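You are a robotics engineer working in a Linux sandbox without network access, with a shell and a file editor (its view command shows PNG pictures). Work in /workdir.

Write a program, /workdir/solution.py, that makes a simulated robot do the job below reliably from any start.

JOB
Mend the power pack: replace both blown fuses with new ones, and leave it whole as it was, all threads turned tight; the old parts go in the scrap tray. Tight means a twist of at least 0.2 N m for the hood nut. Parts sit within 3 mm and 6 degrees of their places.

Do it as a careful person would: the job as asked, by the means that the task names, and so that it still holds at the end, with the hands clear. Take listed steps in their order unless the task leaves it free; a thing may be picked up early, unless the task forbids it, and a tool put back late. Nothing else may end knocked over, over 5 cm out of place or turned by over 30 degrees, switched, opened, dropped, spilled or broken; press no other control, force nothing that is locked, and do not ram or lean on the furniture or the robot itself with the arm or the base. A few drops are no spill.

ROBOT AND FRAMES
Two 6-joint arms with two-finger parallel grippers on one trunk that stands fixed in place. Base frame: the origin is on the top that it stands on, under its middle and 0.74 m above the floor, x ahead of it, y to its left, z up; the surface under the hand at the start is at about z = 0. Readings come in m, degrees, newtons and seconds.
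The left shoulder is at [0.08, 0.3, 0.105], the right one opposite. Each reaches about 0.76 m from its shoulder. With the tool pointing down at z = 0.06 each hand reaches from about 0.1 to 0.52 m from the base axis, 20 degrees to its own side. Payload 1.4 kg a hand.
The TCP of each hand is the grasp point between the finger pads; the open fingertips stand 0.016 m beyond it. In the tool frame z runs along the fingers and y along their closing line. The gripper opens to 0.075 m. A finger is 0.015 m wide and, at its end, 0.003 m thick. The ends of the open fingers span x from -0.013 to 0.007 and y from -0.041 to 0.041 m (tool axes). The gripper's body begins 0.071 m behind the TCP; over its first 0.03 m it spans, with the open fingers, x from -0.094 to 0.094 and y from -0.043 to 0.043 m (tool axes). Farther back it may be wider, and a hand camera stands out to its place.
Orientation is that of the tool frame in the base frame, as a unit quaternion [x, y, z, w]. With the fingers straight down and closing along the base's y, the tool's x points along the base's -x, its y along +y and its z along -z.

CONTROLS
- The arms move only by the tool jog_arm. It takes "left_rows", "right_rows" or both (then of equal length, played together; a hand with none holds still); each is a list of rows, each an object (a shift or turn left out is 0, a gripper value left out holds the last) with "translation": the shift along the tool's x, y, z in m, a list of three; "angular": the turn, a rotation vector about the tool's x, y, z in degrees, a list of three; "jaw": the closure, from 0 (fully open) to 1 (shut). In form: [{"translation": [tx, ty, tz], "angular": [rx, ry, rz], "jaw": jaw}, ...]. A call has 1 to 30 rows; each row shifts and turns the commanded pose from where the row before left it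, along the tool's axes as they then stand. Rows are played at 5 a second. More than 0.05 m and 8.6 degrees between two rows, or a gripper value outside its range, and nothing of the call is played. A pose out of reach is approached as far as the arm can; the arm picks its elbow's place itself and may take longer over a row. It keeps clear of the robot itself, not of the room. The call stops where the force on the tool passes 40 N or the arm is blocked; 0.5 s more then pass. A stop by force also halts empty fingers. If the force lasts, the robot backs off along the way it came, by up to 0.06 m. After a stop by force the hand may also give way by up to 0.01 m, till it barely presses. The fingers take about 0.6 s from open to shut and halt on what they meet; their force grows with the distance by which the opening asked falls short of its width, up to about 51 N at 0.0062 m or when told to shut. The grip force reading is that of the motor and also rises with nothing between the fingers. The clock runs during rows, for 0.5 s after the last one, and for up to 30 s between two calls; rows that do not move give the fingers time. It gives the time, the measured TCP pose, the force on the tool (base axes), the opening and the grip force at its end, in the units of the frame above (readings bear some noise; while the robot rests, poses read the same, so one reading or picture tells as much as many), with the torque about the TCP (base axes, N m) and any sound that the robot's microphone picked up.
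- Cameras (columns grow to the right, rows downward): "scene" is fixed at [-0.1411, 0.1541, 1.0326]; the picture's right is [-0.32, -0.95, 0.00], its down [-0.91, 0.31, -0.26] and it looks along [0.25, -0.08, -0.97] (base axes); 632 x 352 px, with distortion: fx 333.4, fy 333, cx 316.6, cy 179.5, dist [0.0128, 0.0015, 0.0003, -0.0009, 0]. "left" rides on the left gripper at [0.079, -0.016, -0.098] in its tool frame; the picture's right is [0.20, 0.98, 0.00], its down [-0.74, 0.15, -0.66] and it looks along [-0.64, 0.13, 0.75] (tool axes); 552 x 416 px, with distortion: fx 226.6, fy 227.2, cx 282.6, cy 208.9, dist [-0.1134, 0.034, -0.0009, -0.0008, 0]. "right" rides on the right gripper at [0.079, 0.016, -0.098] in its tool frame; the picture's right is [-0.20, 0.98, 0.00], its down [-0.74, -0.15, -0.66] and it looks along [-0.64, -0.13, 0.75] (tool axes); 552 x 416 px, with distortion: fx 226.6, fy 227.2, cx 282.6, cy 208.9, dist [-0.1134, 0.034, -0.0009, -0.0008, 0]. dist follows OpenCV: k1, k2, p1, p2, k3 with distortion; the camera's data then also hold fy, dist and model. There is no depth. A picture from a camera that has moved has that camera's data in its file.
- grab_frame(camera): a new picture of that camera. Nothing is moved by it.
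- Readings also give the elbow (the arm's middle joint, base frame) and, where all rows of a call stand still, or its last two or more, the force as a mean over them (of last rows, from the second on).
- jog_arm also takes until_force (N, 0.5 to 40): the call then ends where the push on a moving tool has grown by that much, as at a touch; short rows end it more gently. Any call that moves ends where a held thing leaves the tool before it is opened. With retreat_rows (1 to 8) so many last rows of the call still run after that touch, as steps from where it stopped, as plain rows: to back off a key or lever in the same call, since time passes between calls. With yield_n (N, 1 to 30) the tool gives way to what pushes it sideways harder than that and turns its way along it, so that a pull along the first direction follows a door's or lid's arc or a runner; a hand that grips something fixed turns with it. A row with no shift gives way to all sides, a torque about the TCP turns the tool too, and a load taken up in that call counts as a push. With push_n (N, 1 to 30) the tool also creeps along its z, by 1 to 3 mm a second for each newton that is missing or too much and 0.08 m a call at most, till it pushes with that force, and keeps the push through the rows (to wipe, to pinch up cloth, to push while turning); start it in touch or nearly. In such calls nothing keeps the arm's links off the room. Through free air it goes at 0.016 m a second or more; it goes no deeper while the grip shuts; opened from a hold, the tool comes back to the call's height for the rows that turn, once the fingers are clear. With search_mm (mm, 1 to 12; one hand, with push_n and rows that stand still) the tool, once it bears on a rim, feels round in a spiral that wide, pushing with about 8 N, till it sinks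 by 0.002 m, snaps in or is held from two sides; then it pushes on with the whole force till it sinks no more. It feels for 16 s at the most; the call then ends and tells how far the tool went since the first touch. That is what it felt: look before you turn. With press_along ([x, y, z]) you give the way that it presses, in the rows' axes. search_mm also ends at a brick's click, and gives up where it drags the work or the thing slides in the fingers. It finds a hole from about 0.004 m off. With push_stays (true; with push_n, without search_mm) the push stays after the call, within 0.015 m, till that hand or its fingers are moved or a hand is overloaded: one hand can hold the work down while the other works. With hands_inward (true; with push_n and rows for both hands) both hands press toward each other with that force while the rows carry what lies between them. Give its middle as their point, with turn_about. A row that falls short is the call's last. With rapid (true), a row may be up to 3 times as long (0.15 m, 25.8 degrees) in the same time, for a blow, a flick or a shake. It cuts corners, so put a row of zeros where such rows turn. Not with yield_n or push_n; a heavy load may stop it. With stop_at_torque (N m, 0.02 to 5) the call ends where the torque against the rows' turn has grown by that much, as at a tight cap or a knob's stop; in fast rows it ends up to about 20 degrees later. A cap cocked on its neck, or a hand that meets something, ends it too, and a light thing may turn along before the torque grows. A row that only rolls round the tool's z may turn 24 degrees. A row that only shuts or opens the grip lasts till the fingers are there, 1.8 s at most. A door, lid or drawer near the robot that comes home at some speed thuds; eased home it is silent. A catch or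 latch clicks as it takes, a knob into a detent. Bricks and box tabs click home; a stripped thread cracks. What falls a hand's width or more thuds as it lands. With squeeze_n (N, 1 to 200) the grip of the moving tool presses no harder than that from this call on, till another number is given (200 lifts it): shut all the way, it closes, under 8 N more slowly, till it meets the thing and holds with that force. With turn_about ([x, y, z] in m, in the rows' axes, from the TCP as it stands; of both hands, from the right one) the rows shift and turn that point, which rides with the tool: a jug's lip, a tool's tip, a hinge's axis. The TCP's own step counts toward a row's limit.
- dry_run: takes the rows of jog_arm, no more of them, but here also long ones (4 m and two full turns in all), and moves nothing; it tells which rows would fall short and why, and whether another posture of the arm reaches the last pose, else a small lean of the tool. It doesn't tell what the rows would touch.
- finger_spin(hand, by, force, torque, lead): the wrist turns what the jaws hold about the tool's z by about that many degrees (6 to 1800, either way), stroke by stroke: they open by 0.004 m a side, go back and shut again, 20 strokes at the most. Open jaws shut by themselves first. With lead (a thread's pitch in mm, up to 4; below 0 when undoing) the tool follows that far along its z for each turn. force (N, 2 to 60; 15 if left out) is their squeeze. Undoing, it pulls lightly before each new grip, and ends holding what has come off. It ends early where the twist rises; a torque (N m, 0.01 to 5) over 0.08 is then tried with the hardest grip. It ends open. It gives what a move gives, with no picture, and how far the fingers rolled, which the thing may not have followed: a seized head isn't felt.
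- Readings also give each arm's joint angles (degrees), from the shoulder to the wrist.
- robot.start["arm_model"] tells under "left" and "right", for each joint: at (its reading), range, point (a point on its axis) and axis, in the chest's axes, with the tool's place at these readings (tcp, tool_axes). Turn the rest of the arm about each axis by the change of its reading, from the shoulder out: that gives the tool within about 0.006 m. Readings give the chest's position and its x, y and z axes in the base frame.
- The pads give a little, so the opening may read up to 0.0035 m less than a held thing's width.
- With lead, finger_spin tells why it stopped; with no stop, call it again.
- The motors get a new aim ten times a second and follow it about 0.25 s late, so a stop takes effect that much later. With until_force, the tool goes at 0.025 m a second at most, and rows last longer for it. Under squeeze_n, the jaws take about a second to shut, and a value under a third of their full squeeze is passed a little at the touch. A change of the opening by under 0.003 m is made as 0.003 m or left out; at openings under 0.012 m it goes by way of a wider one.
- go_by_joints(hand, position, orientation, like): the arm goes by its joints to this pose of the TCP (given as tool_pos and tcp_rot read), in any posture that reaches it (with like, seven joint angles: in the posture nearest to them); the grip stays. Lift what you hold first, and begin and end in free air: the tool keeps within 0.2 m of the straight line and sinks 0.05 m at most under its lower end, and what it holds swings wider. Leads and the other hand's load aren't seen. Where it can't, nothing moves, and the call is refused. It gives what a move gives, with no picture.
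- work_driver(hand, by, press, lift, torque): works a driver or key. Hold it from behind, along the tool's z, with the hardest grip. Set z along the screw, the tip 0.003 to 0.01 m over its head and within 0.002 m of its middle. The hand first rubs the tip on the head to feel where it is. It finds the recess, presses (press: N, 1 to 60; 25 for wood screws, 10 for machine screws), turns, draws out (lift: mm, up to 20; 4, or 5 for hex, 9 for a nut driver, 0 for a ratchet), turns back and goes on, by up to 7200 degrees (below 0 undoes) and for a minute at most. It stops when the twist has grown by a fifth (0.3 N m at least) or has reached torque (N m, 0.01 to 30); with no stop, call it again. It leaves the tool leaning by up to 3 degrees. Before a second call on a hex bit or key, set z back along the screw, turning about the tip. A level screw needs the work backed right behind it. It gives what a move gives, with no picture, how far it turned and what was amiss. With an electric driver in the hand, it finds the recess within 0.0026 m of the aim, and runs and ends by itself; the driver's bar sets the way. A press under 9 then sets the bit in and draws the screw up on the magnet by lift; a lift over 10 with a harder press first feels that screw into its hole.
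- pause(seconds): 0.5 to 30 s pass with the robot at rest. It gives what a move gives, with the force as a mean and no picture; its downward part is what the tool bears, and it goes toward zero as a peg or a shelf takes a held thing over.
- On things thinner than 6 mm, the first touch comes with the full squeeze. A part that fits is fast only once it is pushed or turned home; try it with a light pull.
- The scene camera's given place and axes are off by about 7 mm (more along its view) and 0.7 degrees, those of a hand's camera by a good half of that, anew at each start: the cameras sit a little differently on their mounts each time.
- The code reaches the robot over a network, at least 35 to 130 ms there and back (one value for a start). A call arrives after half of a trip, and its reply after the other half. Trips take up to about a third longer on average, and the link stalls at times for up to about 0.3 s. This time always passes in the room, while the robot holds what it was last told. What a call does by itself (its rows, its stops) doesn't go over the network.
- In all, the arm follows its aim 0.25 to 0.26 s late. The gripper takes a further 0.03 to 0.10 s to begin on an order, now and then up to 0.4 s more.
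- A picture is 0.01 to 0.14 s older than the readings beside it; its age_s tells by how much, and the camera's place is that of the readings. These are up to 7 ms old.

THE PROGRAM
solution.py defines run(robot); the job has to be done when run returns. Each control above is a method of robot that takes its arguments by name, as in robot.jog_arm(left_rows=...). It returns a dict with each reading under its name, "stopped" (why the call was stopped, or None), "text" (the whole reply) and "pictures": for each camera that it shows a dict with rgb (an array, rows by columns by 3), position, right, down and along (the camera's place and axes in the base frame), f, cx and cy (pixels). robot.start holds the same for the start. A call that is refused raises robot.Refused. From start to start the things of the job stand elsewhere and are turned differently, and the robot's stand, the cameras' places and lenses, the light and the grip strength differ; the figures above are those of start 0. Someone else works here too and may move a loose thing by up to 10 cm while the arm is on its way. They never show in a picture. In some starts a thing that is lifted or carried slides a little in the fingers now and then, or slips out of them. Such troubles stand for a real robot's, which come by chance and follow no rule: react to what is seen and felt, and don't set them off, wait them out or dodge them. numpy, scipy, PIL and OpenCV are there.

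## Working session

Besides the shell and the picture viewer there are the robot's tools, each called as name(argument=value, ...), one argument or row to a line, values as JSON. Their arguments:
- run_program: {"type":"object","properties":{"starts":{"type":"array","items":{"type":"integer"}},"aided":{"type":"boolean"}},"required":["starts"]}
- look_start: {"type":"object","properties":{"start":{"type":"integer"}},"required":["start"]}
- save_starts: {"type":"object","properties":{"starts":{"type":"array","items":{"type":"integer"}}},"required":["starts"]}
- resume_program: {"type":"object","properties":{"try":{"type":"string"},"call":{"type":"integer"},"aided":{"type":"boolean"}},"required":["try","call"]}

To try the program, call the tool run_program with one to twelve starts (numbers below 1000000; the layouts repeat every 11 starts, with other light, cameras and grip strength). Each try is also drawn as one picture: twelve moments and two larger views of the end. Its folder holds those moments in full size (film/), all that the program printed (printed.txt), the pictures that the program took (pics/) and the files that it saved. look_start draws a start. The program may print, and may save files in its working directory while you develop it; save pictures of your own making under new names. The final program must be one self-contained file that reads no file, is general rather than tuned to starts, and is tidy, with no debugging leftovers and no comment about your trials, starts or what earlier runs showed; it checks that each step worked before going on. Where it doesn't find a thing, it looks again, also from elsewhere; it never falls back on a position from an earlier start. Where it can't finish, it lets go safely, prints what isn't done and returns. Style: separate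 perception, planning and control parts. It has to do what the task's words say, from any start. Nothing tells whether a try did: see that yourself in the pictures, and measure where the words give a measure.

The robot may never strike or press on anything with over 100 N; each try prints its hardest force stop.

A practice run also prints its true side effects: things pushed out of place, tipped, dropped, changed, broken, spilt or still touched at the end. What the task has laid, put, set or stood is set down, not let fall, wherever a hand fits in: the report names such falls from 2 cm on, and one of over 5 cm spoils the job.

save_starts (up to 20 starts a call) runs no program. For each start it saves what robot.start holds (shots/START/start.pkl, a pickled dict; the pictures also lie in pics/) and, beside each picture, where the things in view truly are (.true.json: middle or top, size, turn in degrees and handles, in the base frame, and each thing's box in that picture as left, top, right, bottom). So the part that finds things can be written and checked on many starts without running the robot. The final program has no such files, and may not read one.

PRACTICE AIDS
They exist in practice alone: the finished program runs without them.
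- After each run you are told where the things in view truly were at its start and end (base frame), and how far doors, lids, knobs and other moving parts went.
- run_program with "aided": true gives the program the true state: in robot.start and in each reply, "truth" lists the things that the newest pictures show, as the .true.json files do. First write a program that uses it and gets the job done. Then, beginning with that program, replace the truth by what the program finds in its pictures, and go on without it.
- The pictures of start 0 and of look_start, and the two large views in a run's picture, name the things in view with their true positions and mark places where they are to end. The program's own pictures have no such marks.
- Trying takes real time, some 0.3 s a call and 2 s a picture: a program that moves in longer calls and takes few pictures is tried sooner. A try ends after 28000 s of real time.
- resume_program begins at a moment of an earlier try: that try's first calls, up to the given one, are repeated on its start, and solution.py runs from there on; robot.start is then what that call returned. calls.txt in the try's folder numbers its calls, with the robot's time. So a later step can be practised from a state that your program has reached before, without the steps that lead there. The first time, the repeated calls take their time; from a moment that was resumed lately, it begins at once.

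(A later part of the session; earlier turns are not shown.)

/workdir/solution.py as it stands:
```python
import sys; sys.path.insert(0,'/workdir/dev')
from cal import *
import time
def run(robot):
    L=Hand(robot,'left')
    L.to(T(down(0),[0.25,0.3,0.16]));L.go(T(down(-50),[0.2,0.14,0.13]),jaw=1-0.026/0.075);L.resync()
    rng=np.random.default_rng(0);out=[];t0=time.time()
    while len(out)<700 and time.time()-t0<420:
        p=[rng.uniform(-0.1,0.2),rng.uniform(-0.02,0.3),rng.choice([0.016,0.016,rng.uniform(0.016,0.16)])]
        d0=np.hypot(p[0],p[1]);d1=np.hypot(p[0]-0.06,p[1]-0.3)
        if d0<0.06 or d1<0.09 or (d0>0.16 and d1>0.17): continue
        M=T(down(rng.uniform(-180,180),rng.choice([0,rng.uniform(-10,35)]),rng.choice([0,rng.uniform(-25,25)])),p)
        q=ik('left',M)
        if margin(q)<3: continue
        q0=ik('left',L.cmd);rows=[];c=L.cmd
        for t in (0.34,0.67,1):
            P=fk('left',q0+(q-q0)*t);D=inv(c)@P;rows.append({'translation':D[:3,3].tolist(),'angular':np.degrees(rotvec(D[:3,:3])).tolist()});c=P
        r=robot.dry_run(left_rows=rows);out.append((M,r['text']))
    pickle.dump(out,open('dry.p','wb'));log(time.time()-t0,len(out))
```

```bash
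cd /workdir; ls; ls src dev tmp; wc -l src/*.py dev/*.py; cat src/p0_head.py src/p1_geometry.py
```

```text
__pycache__
dev
pics
runs
shots
show.py
solution.py
src
start0
tile.py
tmp
tq.py
dev:
__pycache__
arm.py
ba.py
cal.py
cam.py
finger.p
finger.py
finger2.p
finger2.py
fit.py
kfit.py
kfit2.py
kin.py

src:
build.py
main.py
p0_head.py
p1_geometry.py
p2_perception.py
p3_planning.py

tmp:
a.png
all.png
b.png
c.png
k.py
s0.png
t.py
t1.py
t2.py
t3.py
v.py
v2.py
v3.py
    5 src/build.py
  655 src/main.py
   15 src/p0_head.py
  177 src/p1_geometry.py
  259 src/p2_perception.py
  206 src/p3_planning.py
   46 dev/arm.py
   21 dev/ba.py
   91 dev/cal.py
   38 dev/cam.py
   64 dev/finger.py
   79 dev/finger2.py
   68 dev/fit.py
   23 dev/kfit.py
   25 dev/kfit2.py
   63 dev/kin.py
 1835 total
"""Mends the power pack: both blown fuses go to the scrap tray, two new ones go in,
and the hood is put back and screwed tight.

Lengths are in metres and angles in degrees. A pose is a 4 x 4 matrix in the base frame.
The file has five parts: geometry, perception, planning, control and the job itself.
"""
import itertools
from dataclasses import dataclass, field

import cv2
import numpy as np
from scipy.ndimage import map_coordinates
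from scipy.optimize import least_squares
from scipy.spatial.transform import Rotation

# ======================================================================================
# Geometry: frames, the arms' kinematics and the shapes of the things
# ======================================================================================

X, Y, Z = np.eye(3)
FINGERS_DOWN = np.diag([-1.0, 1.0, -1.0])
inverse = np.linalg.inv


def turn(vector):
    """The rotation for a rotation vector in degrees."""
    return cv2.Rodrigues(np.radians(np.asarray(vector, float)))[0]


def turn_between(start, end):
    """The rotation vector (base axes) that turns one pose into another."""
    return Rotation.from_matrix(end[:3, :3] @ start[:3, :3].T).as_rotvec(degrees=True)


def frame(position=(0, 0, 0), rotation=np.eye(3)):
    pose = np.eye(4)
    pose[:3, :3], pose[:3, 3] = rotation, position
    return pose


def level(position, yaw=0.0):
    return frame(position, turn(yaw * Z))


def pointing_down(position, yaw):
    """A tool pose; at yaw 0 the hand's camera is on the side toward -x."""
    return frame(position, turn(yaw * Z) @ FINGERS_DOWN)


def shifted(pose, by):
    return frame(pose[:3, 3] + by, pose[:3, :3])


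def turned(pose, vector):
    """The pose turned about its own origin by a rotation vector in base axes."""
    return frame(pose[:3, 3], turn(vector) @ pose[:3, :3])


def apply(pose, points):
    return np.asarray(points, float) @ pose[:3, :3].T + pose[:3, 3]


def yaw_of(pose):
    return np.degrees(np.arctan2(pose[1, 0], pose[0, 0]))


def tilt_of(pose):
    return np.degrees(np.arccos(np.clip(pose[2, 2], -1, 1)))


def apart(a, b):
    """The horizontal distance between two poses."""
    return np.linalg.norm(a[:2, 3] - b[:2, 3])


def unit(vectors):
    return vectors / np.maximum(np.linalg.norm(vectors, axis=-1, keepdims=True), 1e-12)


def heading(degrees):
    return turn(degrees * Z) @ X


def lattice(low, high, step):
    """Points that fill a box, at most a step apart."""
    counts = np.ceil(np.subtract(high, low) / step - 1e-6).astype(int) + 1
    return np.array(list(itertools.product(*(np.linspace(*axis) for axis in zip(low, high, counts)))))


def straight_line(start, end, step, turn_step=7.0):
    """Evenly spaced poses from just after start up to end."""
    shift, rotation = end[:3, 3] - start[:3, 3], turn_between(start, end)
    count = int(np.ceil(max(np.linalg.norm(shift) / step, np.linalg.norm(rotation) / turn_step, 1)))
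    return [turned(shifted(start, shift * t), rotation * t) for t in np.arange(1, count + 1) / count]


class Kinematics:
    """One arm. Its true joint angles are the motors' readings plus `offsets`."""

    LIMITS = np.array([[-148, 173], [-88, 118], [2, 175], [-88, 88], [2, 178], [-118, 118]], float)
    UPPER_ARM, FOREARM, WRIST, TOOL = 0.264, (0.245, 0, 0.06), 0.074, np.array([0.044, 0, 0.1663])

    def __init__(self, side):
        self.sign = 1 if side == "left" else -1
        self.base = np.array([0.06, 0.3 * self.sign, 0.105])
        self.offsets = np.zeros(6)

    def skeleton(self, q):
        """The shoulder, the elbow, the wrist's frame (x pointing outward) and the tool's pose."""
        plane = turn(-self.sign * q[0] * Z)
        shoulder = self.base + plane @ (0.02 * X)
        elbow = shoulder + plane @ turn(q[1] * Y) @ (self.UPPER_ARM * Z)
        pitched = plane @ turn((q[1] + q[2] + q[3] - 180) * Y)
        wrist = elbow + plane @ turn((q[1] + q[2] - 90) * Y) @ self.FOREARM - pitched @ (self.WRIST * Z)
        rotation = pitched @ turn(self.sign * (q[4] - 90) * X) @ turn(self.sign * q[5] * Z) @ FINGERS_DOWN
        return shoulder, elbow, frame(wrist, pitched), frame(wrist + rotation @ self.TOOL, rotation)

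    def forward(self, q):
        return self.skeleton(q)[3]

    def joints(self, pose):
        """The joint angles for a pose; where it is too far, those of the stretched arm, off limits."""
        wrist = pose[:3, 3] - pose[:3, :3] @ self.TOOL - self.base
        bearing = np.degrees(np.arctan2(wrist[1], wrist[0]))
        hand = turn(-bearing * Z) @ pose[:3, :3] @ FINGERS_DOWN
        pitch = np.arctan2(hand[0, 2], hand[2, 2])
        roll = -np.arcsin(np.clip(hand[1, 2], -1, 1))
        spin = np.arctan2(hand[1, 0], hand[1, 1])
        out = np.hypot(wrist[0], wrist[1]) - 0.02 + self.WRIST * np.sin(pitch)
        up = wrist[2] + self.WRIST * np.cos(pitch)
        upper, fore = self.UPPER_ARM, np.linalg.norm(self.FOREARM)
        cosine = (out ** 2 + up ** 2 - upper ** 2 - fore ** 2) / (2 * upper * fore)
        if abs(cosine) > 0.98:
            return np.full(6, 999.0)
        bend = np.arccos(cosine)
        shoulder = np.arctan2(out, up) - np.arctan2(fore * np.sin(bend), upper + fore * cosine)
        elbow = bend + np.arctan2(self.FOREARM[2], self.FOREARM[0])
        return np.degrees([-self.sign * np.radians(bearing), shoulder, elbow, pitch + np.pi - shoulder - elbow,
                           self.sign * roll + np.pi / 2, self.sign * spin])

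    def true_pose(self, read):
        return self.forward(self.joints(read) + self.offsets)

    def read_pose(self, true):
        return self.forward(self.joints(true) - self.offsets)

    def slack(self, true):
        """How far the nearest joint is from its limit with the tool at this pose."""
        q = self.joints(true) - self.offsets
        return min((q - self.LIMITS[:, 0]).min(), (self.LIMITS[:, 1] - q).min())

    def bearing(self, pose):
        return np.degrees(np.arctan2(pose[1, 3] - self.base[1], pose[0, 3] - self.base[0]))

    def polar(self, radius, bearing, height):
        return np.append((self.base + radius * heading(bearing))[:2], height)


# The pack's frame lies on the table under its middle, with x along it and y toward its back.
# The hood's frame is the same while the hood is on.
PACK_HALF = np.array([0.09, 0.06])
DECK, HOOD_TOP, HANDLE_TOP, STUD_TOP = 0.046, 0.09, 0.118, 0.101
BOARD_HALF = np.array([0.082, 0.052])
STUDS = [np.array([x, 0, STUD_TOP]) for x in (-0.072, 0.072)]
HOLDERS = [np.array([x, -0.028, 0.0615]) for x in (-0.029, 0.029)]  # the middles of seated fuses
SLOT_PITCH, SLOT_WIDTH, SLOT_SPAN, SLOTS = 0.008, 0.00236, (0.024, 0.050), 13
NUT_RADIUS, NUT_HEIGHT, THREAD_PITCH = 0.013, 0.014, 0.001
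FUSE_RADIUS, FUSE_LENGTH, CAP_LENGTH = 0.005, 0.038, 0.0085
TRAY_HALF, TRAY_FLOOR, TRAY_RIM = np.array([0.065, 0.05]), 0.004, 0.022
REST_HALF, REST_BASE, REST_TOP = np.array([0.03, 0.045]), 0.01, 0.022
LEAFLET_WIDTH, LEAFLET_LEAN, LEAFLET_LENGTH = 0.42, 33.0, 0.32
FINGERTIP = 0.0156  # beyond the TCP


def finger_outline(z, opening):
    """The corners of the cross-section of the finger on the +y side, at this tool z."""
    far = max(-0.005 - 0.92 * (FINGERTIP - z), -0.051)
    thickness = np.interp(z, [-0.05, -0.014, FINGERTIP], [0.0238, 0.00855, 0.0025])
    inner = opening / 2
    return np.array([[0.0067, inner, z], [0.0067, inner + thickness, z],
                     [far, inner + max(thickness / 2, 0.0025), z], [far, inner, z]])


def hand_parts(opening):
    """The hand as convex parts, each given by its corners in the tool frame."""
    heights = (FINGERTIP, -0.014, -0.035, -0.05, -0.065)
    fingers = [np.vstack([finger_outline(a, opening), finger_outline(b, opening)]) * [1, side, 1]
               for side in (1, -1) for a, b in zip(heights, heights[1:])]
    half = max(0.045, opening / 2 + 0.024)
    return fingers + [np.array(list(itertools.product((-0.094, 0.008), (-half, half), (-0.053, -0.14))))]
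```

```bash
cd /workdir; cat src/p2_perception.py
```

```text
# ======================================================================================
# Perception: from pictures to poses
# ======================================================================================

def stated_camera_pose(picture):
    axes = np.stack([picture["right"], picture["down"], picture["along"]], 1)
    return frame(picture["position"], Rotation.from_matrix(axes).as_matrix())


class View:
    """A picture and the pose of its camera. `blocked` marks where the robot's own hand is in it."""

    def __init__(self, picture, pose):
        self.rgb = picture["rgb"].astype(np.float32)
        self.pose = pose
        self.lens = np.array([[picture["f"], 0, picture["cx"]], [0, picture["fy"], picture["cy"]], [0, 0, 1]])
        self.distortion = np.asarray(picture["dist"], float)
        self.blocked = np.zeros(self.rgb.shape[:2], np.uint8)

    @property
    def eye(self):
        return self.pose[:3, 3]

    def block(self, parts):
        for corners in parts:
            between = (corners[:, None] + corners[None]).reshape(-1, 3) / 2
            cv2.fillConvexPoly(self.blocked, cv2.convexHull(np.clip(self.project(between), -2e3, 2e3).astype(np.int32)), 1)
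        self.blocked = cv2.dilate(self.blocked, np.ones((3, 3), np.uint8))

    def project(self, points):
        seen = (points - self.eye) @ self.pose[:3, :3]
        x, y = (np.clip(seen[..., i] / np.maximum(seen[..., 2], 1e-4), -4, 4) for i in (0, 1))
        k1, k2, p1, p2, k3 = self.distortion
        r2 = x * x + y * y
        gain = 1 + r2 * (k1 + r2 * (k2 + r2 * k3))
        bent = np.stack([x * gain + 2 * p1 * x * y + p2 * (r2 + 2 * x * x),
                         y * gain + p1 * (r2 + 2 * y * y) + 2 * p2 * x * y], -1)
        return bent * np.diag(self.lens)[:2] + self.lens[:2, 2]

    def at_height(self, point, height):
        """Where the line of sight through a point is at this height."""
        return self.eye + (point - self.eye) * (height - self.eye[2]) / (point[2] - self.eye[2])

    def sees(self, pixels):
        return sample(self.blocked, pixels, outside=1) == 0

    def smooth(self, sigma=0.5):
        return cv2.GaussianBlur(self.rgb, (0, 0), sigma)


def sample(image, pixels, outside=np.nan):
    return map_coordinates(image, [pixels[..., 1], pixels[..., 0]], order=1, cval=outside, output=float)


class Plan:
    """A level grid of cells over a rectangle, on which views are laid out as seen from above."""

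    def __init__(self, low, high, height, step):
        self.step = step
        xs, ys = (np.arange(a, b + step / 2, step) for a, b in zip(low[:2], high[:2]))
        self.points = np.stack([*np.meshgrid(xs, ys), np.full((len(ys), len(xs)), height)], -1)

    @classmethod
    def around(cls, point, radius, step):
        return cls(point - radius, point + radius, point[2], step)

    def lay_out(self, view):
        """The view's colour at each cell, and whether the cell is seen at all."""
        pixels = view.project(self.points).astype(np.float32)
        rgb = cv2.remap(view.rgb, pixels, None, cv2.INTER_LINEAR, borderMode=cv2.BORDER_REPLICATE)
        hidden = cv2.remap(view.blocked, pixels, None, cv2.INTER_NEAREST, borderValue=1)
        return rgb, hidden == 0

    def match(self, evidence, inside, around, radius, yaws, scales=(1.0,)):
        """The best place for a shape: where evidence is highest inside it and lowest around it.

        `inside` and `around` tell for points (x, y) of the shape's frame whether they count.
        Returns the score, the pose and the scale."""
        span = np.arange(-int(radius / self.step), int(radius / self.step) + 1) * self.step
        across, along = np.meshgrid(span, span)
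        best = (-np.inf, None, 1.0)
        for yaw, scale in itertools.product(yaws, scales):
            cos, sin, _ = heading(yaw) / scale
            x, y = across * cos + along * sin, along * cos - across * sin
            inner = inside(x, y)
            outer = around(x, y) & ~inner
            kernel = inner / inner.sum() - outer / outer.sum()
            scores = cv2.filter2D(evidence.astype(np.float32), -1, kernel.astype(np.float32), borderType=cv2.BORDER_CONSTANT)
            cell = np.unravel_index(scores.argmax(), scores.shape)
            if scores[cell] > best[0]:
                best = (scores[cell], level(self.points[cell], yaw), scale)
        return best


def rectangle(half_x, half_y):
    return lambda x, y: (np.abs(x) < half_x) & (np.abs(y) < half_y)


# ---- fitting a model's edges to a picture --------------------------------------------

def edge(start, end, count, darker):
    """Samples of a straight edge: each a point, the edge's direction and the way to its darker side."""
    start, end = np.asarray(start, float), np.asarray(end, float)
    return np.array([[start + (end - start) * (i + 0.5) / count, unit(end - start), darker] for i in range(count)])


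def project_edges(view, edges, pose):
    """The edge samples in the picture, with normals that point to the darker side."""
    pixels = view.project(apply(pose, edges[:, 0]))
    along, darker = (view.project(apply(pose, edges[:, 0] + 1e-4 * edges[:, i])) - pixels for i in (1, 2))
    normals = unit(along)[:, ::-1] * [-1, 1]
    return pixels, normals * np.sign((darker * normals).sum(1))[:, None]


def trace(image, pixels, normals, reach):
    """Where the image falls most steeply along each normal, and by how much a pixel."""
    offsets = np.arange(-reach - 1, reach + 1.01, 0.25)
    values = sample(image, pixels[:, None] + offsets[None, :, None] * normals[:, None])
    falls, offsets = np.nan_to_num(values[:, :-4] - values[:, 4:]), offsets[2:-2]
    rows, peak = np.arange(len(pixels)), falls[:, 1:-1].argmax(1) + 1
    height = falls[rows, peak]
    near = np.clip(peak[:, None] + np.arange(-4, 5), 0, len(offsets) - 1)
    weights = np.maximum(falls[rows[:, None], near] - 0.4 * height[:, None], 0)
    shift = (weights * offsets[near]).sum(1) / np.maximum(weights.sum(1), 1e-9)
    is_peak = (height >= falls[rows, peak - 1]) & (height >= falls[rows, peak + 1])
    return pixels + normals * shift[:, None], height * is_peak


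def fit_edges(view, image, edges, guess, freedom, reaches, contrast, pivot=None, keep=None):
    """The pose near the guess at which the model's edges lie on the image's.

    `freedom` is how far the guess may be off along and about the axes of the view's world. Returns
    the pose and a flag for each edge sample that was found within half a pixel of its place."""
    centre = frame(guess[:3, 3] if pivot is None else pivot)
    freedom = np.asarray(freedom, float)

    def posed(change):
        return centre @ frame(*(lambda c: (c[:3], turn(c[3:])))(change * freedom)) @ inverse(centre) @ guess

    change = np.zeros(6)
    for reach in reaches:
        pixels, normals = project_edges(view, edges, posed(change))
        found, strength = trace(image, pixels, normals, reach)
        used = (strength > contrast) & view.sees(found)
        if keep is not None:
            used &= keep(found, normals)

        def misses(trial):
            return ((view.project(apply(posed(trial), edges[:, 0])) - found) * normals).sum(1)

        change = least_squares(lambda trial: np.append(misses(trial)[used], 0.3 * trial), change,
                               loss="cauchy", f_scale=0.15 * reach + 0.1, max_nfev=20).x
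    return posed(change), used & (np.abs(misses(change)) < 0.5)


# ---- the hand's own camera -----------------------------------------------------------

def finger_edges(opening, camera_y):
    """The fingers' outline as the hand's camera sees it."""
    lines = [((5.8, 0.5, 15.6), (6.4, 1.8, 15.6), 2, -Z), ((6.5, 3.3, 12.7), (6.4, 6.8, -6.8), 8, -Y),
             ((6.6, 10.8, -19.4), (6.4, 22.5, -47.1), 14, -Y), ((-9.6, -0.2, 10), (-48.7, 2.3, -32.5), 14, Y)]
    edges = []
    for side in (1, -1):
        mirror, jaw = np.array([1, side, 1]), side * opening / 2 * Y
        inner_face_shows = side * camera_y - opening / 2 < -0.012
        edges += [edge(mirror * start / 1e3 + jaw, mirror * end / 1e3 + jaw, count, mirror * darker)
                  for start, end, count, darker in lines[:4 if inner_face_shows else 3]]
    return np.concatenate(edges)


def calibrate_mount(picture, opening, stated):
    """The camera's pose in the tool frame, from where the fingers are in its picture."""
    view = View(picture, stated)
    image = view.smooth(0.6).max(2)
    edges = finger_edges(opening, stated[1, 3])
    _, normals = project_edges(view, edges, np.eye(4))
    shifts = lattice((-0.009, -0.009, -0.018), (0.009, 0.009, 0.018), (0.001, 0.001, 0.002)) @ stated[:3, :3].T
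    pixels = view.project(edges[None, :, 0] + shifts[:, None])
    outside, inside = (np.log(sample(image, pixels + side * 2.5 * normals, 0) + 40) for side in (-1, 1))
    guess = frame(shifts[np.clip(outside - inside, -0.3, 0.3).mean(1).argmax()])
    fingers, _ = fit_edges(view, image, edges, guess, [0.003] * 3 + [0.15] * 3, (4, 2, 2), 4, pivot=view.eye)
    return inverse(fingers) @ stated


# ---- the pack ------------------------------------------------------------------------

def slot_edges():
    near, far = SLOT_SPAN
    edges = []
    for x, side in itertools.product((np.arange(SLOTS) - SLOTS // 2) * SLOT_PITCH, (1, -1)):
        for flank in (1, -1):
            at = x + flank * SLOT_WIDTH / 2
            edges.append(edge((at, side * (near + 0.002), HOOD_TOP), (at, side * (far - 0.002), HOOD_TOP), 5, -flank * X))
        for y, inward in ((side * near, side * Y), (side * far, -side * Y)):
            edges.append(edge((x - 0.001, y, HOOD_TOP), (x + 0.001, y, HOOD_TOP), 1, inward))
    return np.concatenate(edges)


def on_slots(x, y):
    in_row = (np.abs(x) < SLOTS * SLOT_PITCH / 2) & (np.abs(np.abs(y) - np.mean(SLOT_SPAN)) < np.ptp(SLOT_SPAN) / 2)
    return in_row & (np.abs((x + SLOT_PITCH / 2) % SLOT_PITCH - SLOT_PITCH / 2) < 0.0015)


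def find_hood(view, guess, radius=0.03, turns=8):
    """The hood's pose by its two rows of slots, within this far and this many degrees of the guess."""
    plan = Plan.around(apply(guess, HOOD_TOP * Z), radius + 0.075, 0.0007)
    rgb, seen = plan.lay_out(view)
    blue = rgb[..., 2]
    filled = cv2.morphologyEx(blue, cv2.MORPH_CLOSE, cv2.getStructuringElement(cv2.MORPH_ELLIPSE, (9, 9)))
    grooves = np.clip((filled - blue) / (filled + 10), 0, 0.3) * seen
    yaws = yaw_of(guess) + np.arange(-turns, turns + 0.1, 2)
    _, top, scale = plan.match(grooves, on_slots, rectangle(0.06, 0.056), 0.09, yaws, np.arange(0.88, 1.13, 0.02))
    top[:3, 3] = view.eye + (top[:3, 3] - view.eye) / scale
    image, edges = np.log(view.smooth()[..., 2] + 10), slot_edges()
    pose, found = fit_edges(view, image, edges, top @ frame(-HOOD_TOP * Z), [0.02] * 3 + [5] * 3,
                            (3, 3, 3, 2, 2, 1.5, 1.5), 0.08, pivot=top[:3, 3])
    visible = view.sees(view.project(apply(pose, edges[:, 0])))
    return pose if found.sum() > max(70, 0.55 * visible.sum()) else None


def greenness(rgb):
    return (rgb[..., 1] - np.maximum(rgb[..., 0], rgb[..., 2])) / (rgb[..., 1] + 10)


def find_board(view, guess):
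    """The open pack's pose by the edge between its green board and its pale rim."""
    a, b = BOARD_HALF
    edges = np.concatenate([edge((-a + 0.003, side * b, DECK), (a - 0.003, side * b, DECK), 50, -side * Y) for side in (1, -1)]
                           + [edge((side * a, 0.003 - b, DECK), (side * a, b - 0.003, DECK), 34, -side * X) for side in (1, -1)])
    rgb = view.smooth()
    green = greenness(rgb)
    pose, found = fit_edges(view, rgb.mean(2), edges, guess, [0.003] * 3 + [0.6] * 3, (7, 5, 3, 2, 2), 12, pivot=view.eye,
                            keep=lambda pixels, normals: sample(green, pixels + 3.5 * normals, 0) > 0.12)
    return pose if found[:100].sum() >= 20 and found[100:].sum() >= 12 else None


def calibrate_joints(sightings, pack):
    """Sets the arms' joint offsets so that all sightings agree on one level pack; returns its pose.

    A sighting is an arm's kinematics, its tool's pose as read and the tool's true pose in the pack's frame."""
    arms = list(dict.fromkeys(kinematics for kinematics, _, _ in sightings))
    usual = np.tile([1.0, 1.0, 1.0, 2.0, 2.0, 2.0], len(arms))

    def misses(unknowns):
        placed = level((*unknowns[:2], 0), unknowns[2])
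        for kinematics, offsets in zip(arms, unknowns[3:].reshape(-1, 6)):
            kinematics.offsets = offsets
        errors = [unknowns[3:] / usual]
        for kinematics, read, on_pack in sightings:
            believed, seen = kinematics.true_pose(read), placed @ on_pack
            errors += [(believed[:3, 3] - seen[:3, 3]) / 0.001, turn_between(seen, believed) / 0.35]
        return np.concatenate(errors)

    start = np.concatenate([pack[:2, 3], [yaw_of(pack)], np.zeros(len(usual))])
    best = least_squares(misses, start, x_scale=[0.01, 0.01, 1, *usual], loss="soft_l1").x
    misses(best)
    return level((*best[:2], 0), best[2])
```

```bash
cd /workdir; cat src/p3_planning.py; cat src/build.py build.py 2>/dev/null
```

```text
# ======================================================================================
# Planning: what is where, which grasp to take and which way to go
# ======================================================================================

TRAVEL_HEIGHT = 0.15
JOINT_SLACK = 4.0
ROOM = 0.02  # the distance that a way should keep from everything


@dataclass(eq=False)
class Thing:
    kind: str  # "nut", "hood", "blown fuse" or "new fuse"
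    pose: np.ndarray
    mounted: bool = False


def box(pose, low, high):
    """An obstacle between two corners of a frame, as (inverse pose of its middle, half size)."""
    low, high = np.asarray(low, float), np.asarray(high, float)
    return inverse(pose @ frame((low + high) / 2)), (high - low) / 2


def block(pose, half, bottom, top):
    return box(pose, (-half[0], -half[1], bottom), (half[0], half[1], top))


def boxes_of(thing):
    if thing.kind == "hood":
        return [block(thing.pose, PACK_HALF, DECK, HOOD_TOP), block(thing.pose, (0.032, 0.008), HOOD_TOP, HANDLE_TOP)]
    if thing.kind == "nut":
        return [block(thing.pose, (NUT_RADIUS, NUT_RADIUS), -NUT_HEIGHT / 2, NUT_HEIGHT / 2)]
    return [block(thing.pose, (FUSE_LENGTH / 2, FUSE_RADIUS), -FUSE_RADIUS, FUSE_RADIUS)]


@dataclass
class World:
    """What is known of the table. The fixtures are poses, or None while they haven't been seen."""
    pack: np.ndarray = None
    tray: np.ndarray = None
    rest: np.ndarray = None
    leaflet: np.ndarray = None  # at the middle of its front foot, with y toward its back
    things: list = field(default_factory=list)

    def obstacles(self, without=()):
        found = [block(frame((0.06, y, 0)), (0.04, 0.104), -0.01, 0.008) for y in (0.3, -0.3)]  # the arms' foot plates
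        if self.pack is not None:
            found += [block(self.pack, PACK_HALF, 0, DECK), box(self.pack, (-0.064, 0.018, 0), (0.08, 0.052, 0.084))]
            found += [block(self.pack @ frame(stud), (0.004, 0.004), -0.06, 0) for stud in STUDS]
            found += [block(self.pack @ frame(holder), (0.022, 0.008), -0.02, 0.002) for holder in HOLDERS]
        if self.tray is not None:
            for axis, side in itertools.product((0, 1), (1, -1)):
                wall = TRAY_HALF.copy()
                wall[axis] = 0.003
                found.append(block(self.tray @ frame(np.eye(3)[axis] * side * (TRAY_HALF[axis] - 0.003)), wall, 0, TRAY_RIM))
        if self.rest is not None:
            found.append(block(self.rest, REST_HALF, 0, REST_TOP))
        if self.leaflet is not None:
            board = self.leaflet @ frame(rotation=turn(-LEAFLET_LEAN * X))
            found.append(box(board, (-LEAFLET_WIDTH / 2, 0, 0), (LEAFLET_WIDTH / 2, 0.2, LEAFLET_LENGTH)))
        return found + [part for thing in self.things if thing not in without for part in boxes_of(thing)]


def hand_points(opening, held=None, grasp=None):
    """Points over the hand and over the underside of what it holds, in the tool frame."""
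    outlines = [finger_outline(z, opening) for z in (FINGERTIP, 0.006, -0.004, -0.014, -0.025, -0.035, -0.05)]
    finger = np.vstack([np.vstack([outline, (outline + np.roll(outline, 1, 0)) / 2]) for outline in outlines])
    half = opening / 2 + 0.02
    parts = [finger, finger * [1, -1, 1],
             lattice((-0.094, -half, -0.055), (0.007, half, -0.055), 0.013),  # the fingers' slides
             lattice((-0.094, -0.043, -0.071), (0.007, 0.043, -0.071), 0.015),  # the body
             lattice((0.07, -0.03, -0.122), (0.097, 0.03, -0.095), 0.03),  # the camera
             lattice((-0.07, -0.025, -0.22), (-0.018, 0.025, -0.1), 0.052)]  # the wrist
    if held is not None:
        to_box, half = boxes_of(held)[0]
        parts.append(apply(grasp @ inverse(held.pose) @ inverse(to_box), lattice(-half, half * [1, 1, -1], 0.012)))
    return np.vstack(parts)


TRUNK = [((0, 0, -0.05), (0, 0, 0.01), 0.05), ((0, 0, 0), (0, 0, 0.075), 0.035), ((0, 0, 0.09), (-0.14, 0, 0.5), 0.018),
         ((0.06, 0.3, 0), (0.06, 0.3, 0.1), 0.04), ((0.06, -0.3, 0), (0.06, -0.3, 0.1), 0.04)]  # rods: ends and radius
WRIST_MOTOR = lattice((0.04, -0.025, -0.025), (0.1, 0.025, 0.025), 0.06)
OWN_MARGIN = 0.006


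def room_at(kinematics, poses, points, obstacles):
    """For each tool pose, the least distance of the hand from the obstacles and from the robot itself."""
    shoulders, elbows, wrists, _ = zip(*(kinematics.skeleton(kinematics.joints(pose)) for pose in poses))
    cloud = np.array([np.vstack([apply(pose, points), apply(wrist, WRIST_MOTOR)]) for pose, wrist in zip(poses, wrists)])
    distances = []
    for to_box, half in obstacles:
        beyond = np.abs(apply(to_box, cloud)) - half
        distances.append(np.linalg.norm(np.maximum(beyond, 0), axis=-1) + np.minimum(beyond.max(-1), 0))
    for start, end, radius in TRUNK + [(np.array(shoulders)[:, None], np.array(elbows)[:, None], 0.035)]:
        offsets, rod = cloud - start, np.subtract(end, start)
        share = np.clip((offsets * rod).sum(-1) / (rod * rod).sum(-1), 0, 1)
        distances.append(np.linalg.norm(offsets - share[..., None] * rod, axis=-1) - radius - OWN_MARGIN)
    return np.min(distances, axis=(0, 2))


def within_reach(kinematics, pose):
    """The pose with the fingers leant outward by as little as the joints need, or None."""
    across = heading(kinematics.bearing(pose) - 90)
    leant = (turned(pose, lean * across) for lean in range(0, 41, 4))
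    return next((candidate for candidate in leant if kinematics.slack(candidate) >= JOINT_SLACK), None)


def joint_line(kinematics, start, end, step=0.03):
    """Poses from just after start up to end along which all joints move evenly."""
    first, last = kinematics.joints(start), kinematics.joints(end)
    for count in itertools.count(max(1, int(np.abs(last - first).max() / 12))):
        poses = [kinematics.forward(q) for q in np.linspace(first, last, count + 1)]
        if all(np.linalg.norm(a[:3, 3] - b[:3, 3]) < step and np.trace(a[:3, :3].T @ b[:3, :3]) > 2.982
               for a, b in zip(poses, poses[1:])):
            return poses[1:]


def plan_ways(kinematics, start, goal, points, obstacles):
    """Ways up, across and down to the goal: first those that keep well clear, then the closer ones."""
    def raised(pose, height):
        return pose if pose[2, 3] >= height else within_reach(kinematics, shifted(pose, (height - pose[2, 3]) * Z))

    close_ways = []
    lowest = min(start[2, 3], goal[2, 3])
    for height in [lowest] + [h for h in (0.11, TRAVEL_HEIGHT, 0.177) if h > lowest + 0.005]:
        first, last = raised(start, height), raised(goal, height)
        if first is None or last is None:
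            continue
        middle = kinematics.forward((kinematics.joints(first) + kinematics.joints(last)) / 2)
        vias = [within_reach(kinematics, frame(kinematics.polar(radius, kinematics.bearing(middle), middle[2, 3]),
                                               middle[:3, :3])) for radius in (0.16, 0.22, 0.28)]
        for stops in [[first, last]] + [[first, via, last] for via in vias if via is not None]:
            way = straight_line(start, first, 0.025) if first is not start else []
            for a, b in zip(stops, stops[1:]):
                way += joint_line(kinematics, a, b)
            way += straight_line(last, goal, 0.025) if last is not goal else []
            room = room_at(kinematics, [start] + way, points, obstacles)
            if room.min() >= min(ROOM, room[0], room[-1]):
                yield way
            elif room.min() > min(0.0, room[0], room[-1]):
                close_ways.append((len(way) + 40 * (np.maximum(1 - room / ROOM, 0) ** 2).sum(), way))
    yield from (way for _, way in sorted(close_ways, key=lambda entry: entry[0]))


def backed_off(kinematics, tool, distance):
    """The pose this far back along the fingers."""
    return within_reach(kinematics, tool @ frame(-distance * Z))


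def room_to_work(kinematics, tool, points, obstacles):
    """The room that the hand has at a pose and on the last of its way there; -1 if it is out of reach."""
    approach = [tool] + [backed_off(kinematics, tool, distance) for distance in (0.025, 0.05)]
    if kinematics.slack(tool) < JOINT_SLACK + 2 or any(pose is None for pose in approach):
        return -1.0
    return room_at(kinematics, approach, points, obstacles).min()


@dataclass(frozen=True)
class Grasp:
    """How the hand stands to a thing: turned about the vertical, rolled about the thing's x, leant about the jaws' line."""
    yaw: float
    lean: float = 0.0
    roll: float = 0.0

    def tool(self, thing):
        """The tool's pose for this grasp of the thing where it is."""
        rotation = (turn((yaw_of(thing.pose) + self.yaw) * Z) @ turn(self.roll * X) @ turn(-self.lean * Y) @ FINGERS_DOWN)
        between_pads = np.array([-0.002 + 0.007 * np.sin(np.radians(self.lean)), 0, GRIP_DEPTH[thing.kind]])
        return frame(thing.pose[:3, 3] - rotation @ between_pads, rotation)

    def is_square(self, kind):
        """Whether the thing can be mounted straight from this grasp."""
        return kind == "hood" or self.lean == 0 and (kind == "nut" or self.yaw % 180 == 0 and abs(self.roll) <= 10)


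GRIP_DEPTH = {"hood": HANDLE_TOP - 0.005, "nut": FINGERTIP - NUT_HEIGHT / 2,  # the thing's origin along the tool's z
              "new fuse": FINGERTIP - FUSE_RADIUS, "blown fuse": FINGERTIP - FUSE_RADIUS}
OPENING = {"hood": 0.04, "nut": 0.044, "new fuse": 0.026, "blown fuse": 0.026}


def grasp_choices(kind):
    leans = (0, 10, -10, 20, -20, 30, 40)
    if kind == "hood":
        return [Grasp(yaw, lean) for yaw in (0, 180) for lean in leans[:4]]
    if kind == "nut":
        return [Grasp(yaw, lean) for yaw in range(0, 360, 20) for lean in leans]
    return [Grasp(flip + askew, lean, roll) for flip in (0, 180) for askew in (0, 18, -18)
            for lean in leans for roll in (0, 10, -10, 20, -20)]


def plan_grasps(world, thing, arms):
    """The possible (kinematics, grasp) pairs for a loose thing, the best first."""
    obstacles, points = world.obstacles(without=[thing]), hand_points(OPENING[thing.kind])
    ranked = []
    for kinematics, grasp in itertools.product(arms, grasp_choices(thing.kind)):
        tool = grasp.tool(thing)
        room = room_to_work(kinematics, tool, points, obstacles)
        if room > 0:
            q = kinematics.joints(tool)
            askew = 0 if thing.kind == "nut" else abs((grasp.yaw + 90) % 180 - 90)
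            cost = (60 * max(0.0, 1 - room / 0.014) + 20 * (not grasp.is_square(thing.kind))
                    + 0.3 * abs(grasp.lean) + 0.7 * abs(grasp.roll) + 0.6 * askew + 0.05 * abs(q[5])
                    + 2 * max(0.0, q[2] - 146) + 80 * max(0.0, apart(tool, frame(kinematics.base)) - 0.28))
            ranked.append((cost, room, kinematics, grasp))
    return sorted(ranked, key=lambda entry: entry[0])


import glob,sys,os
os.chdir('/workdir/src')
s=''.join(open(f).read() for f in sorted(glob.glob('p[0-9]_*.py'))).rstrip()+'\n'
open('main.py','w').write(s)
if 'final' in sys.argv: open('/workdir/solution.py','w').write(s)
```

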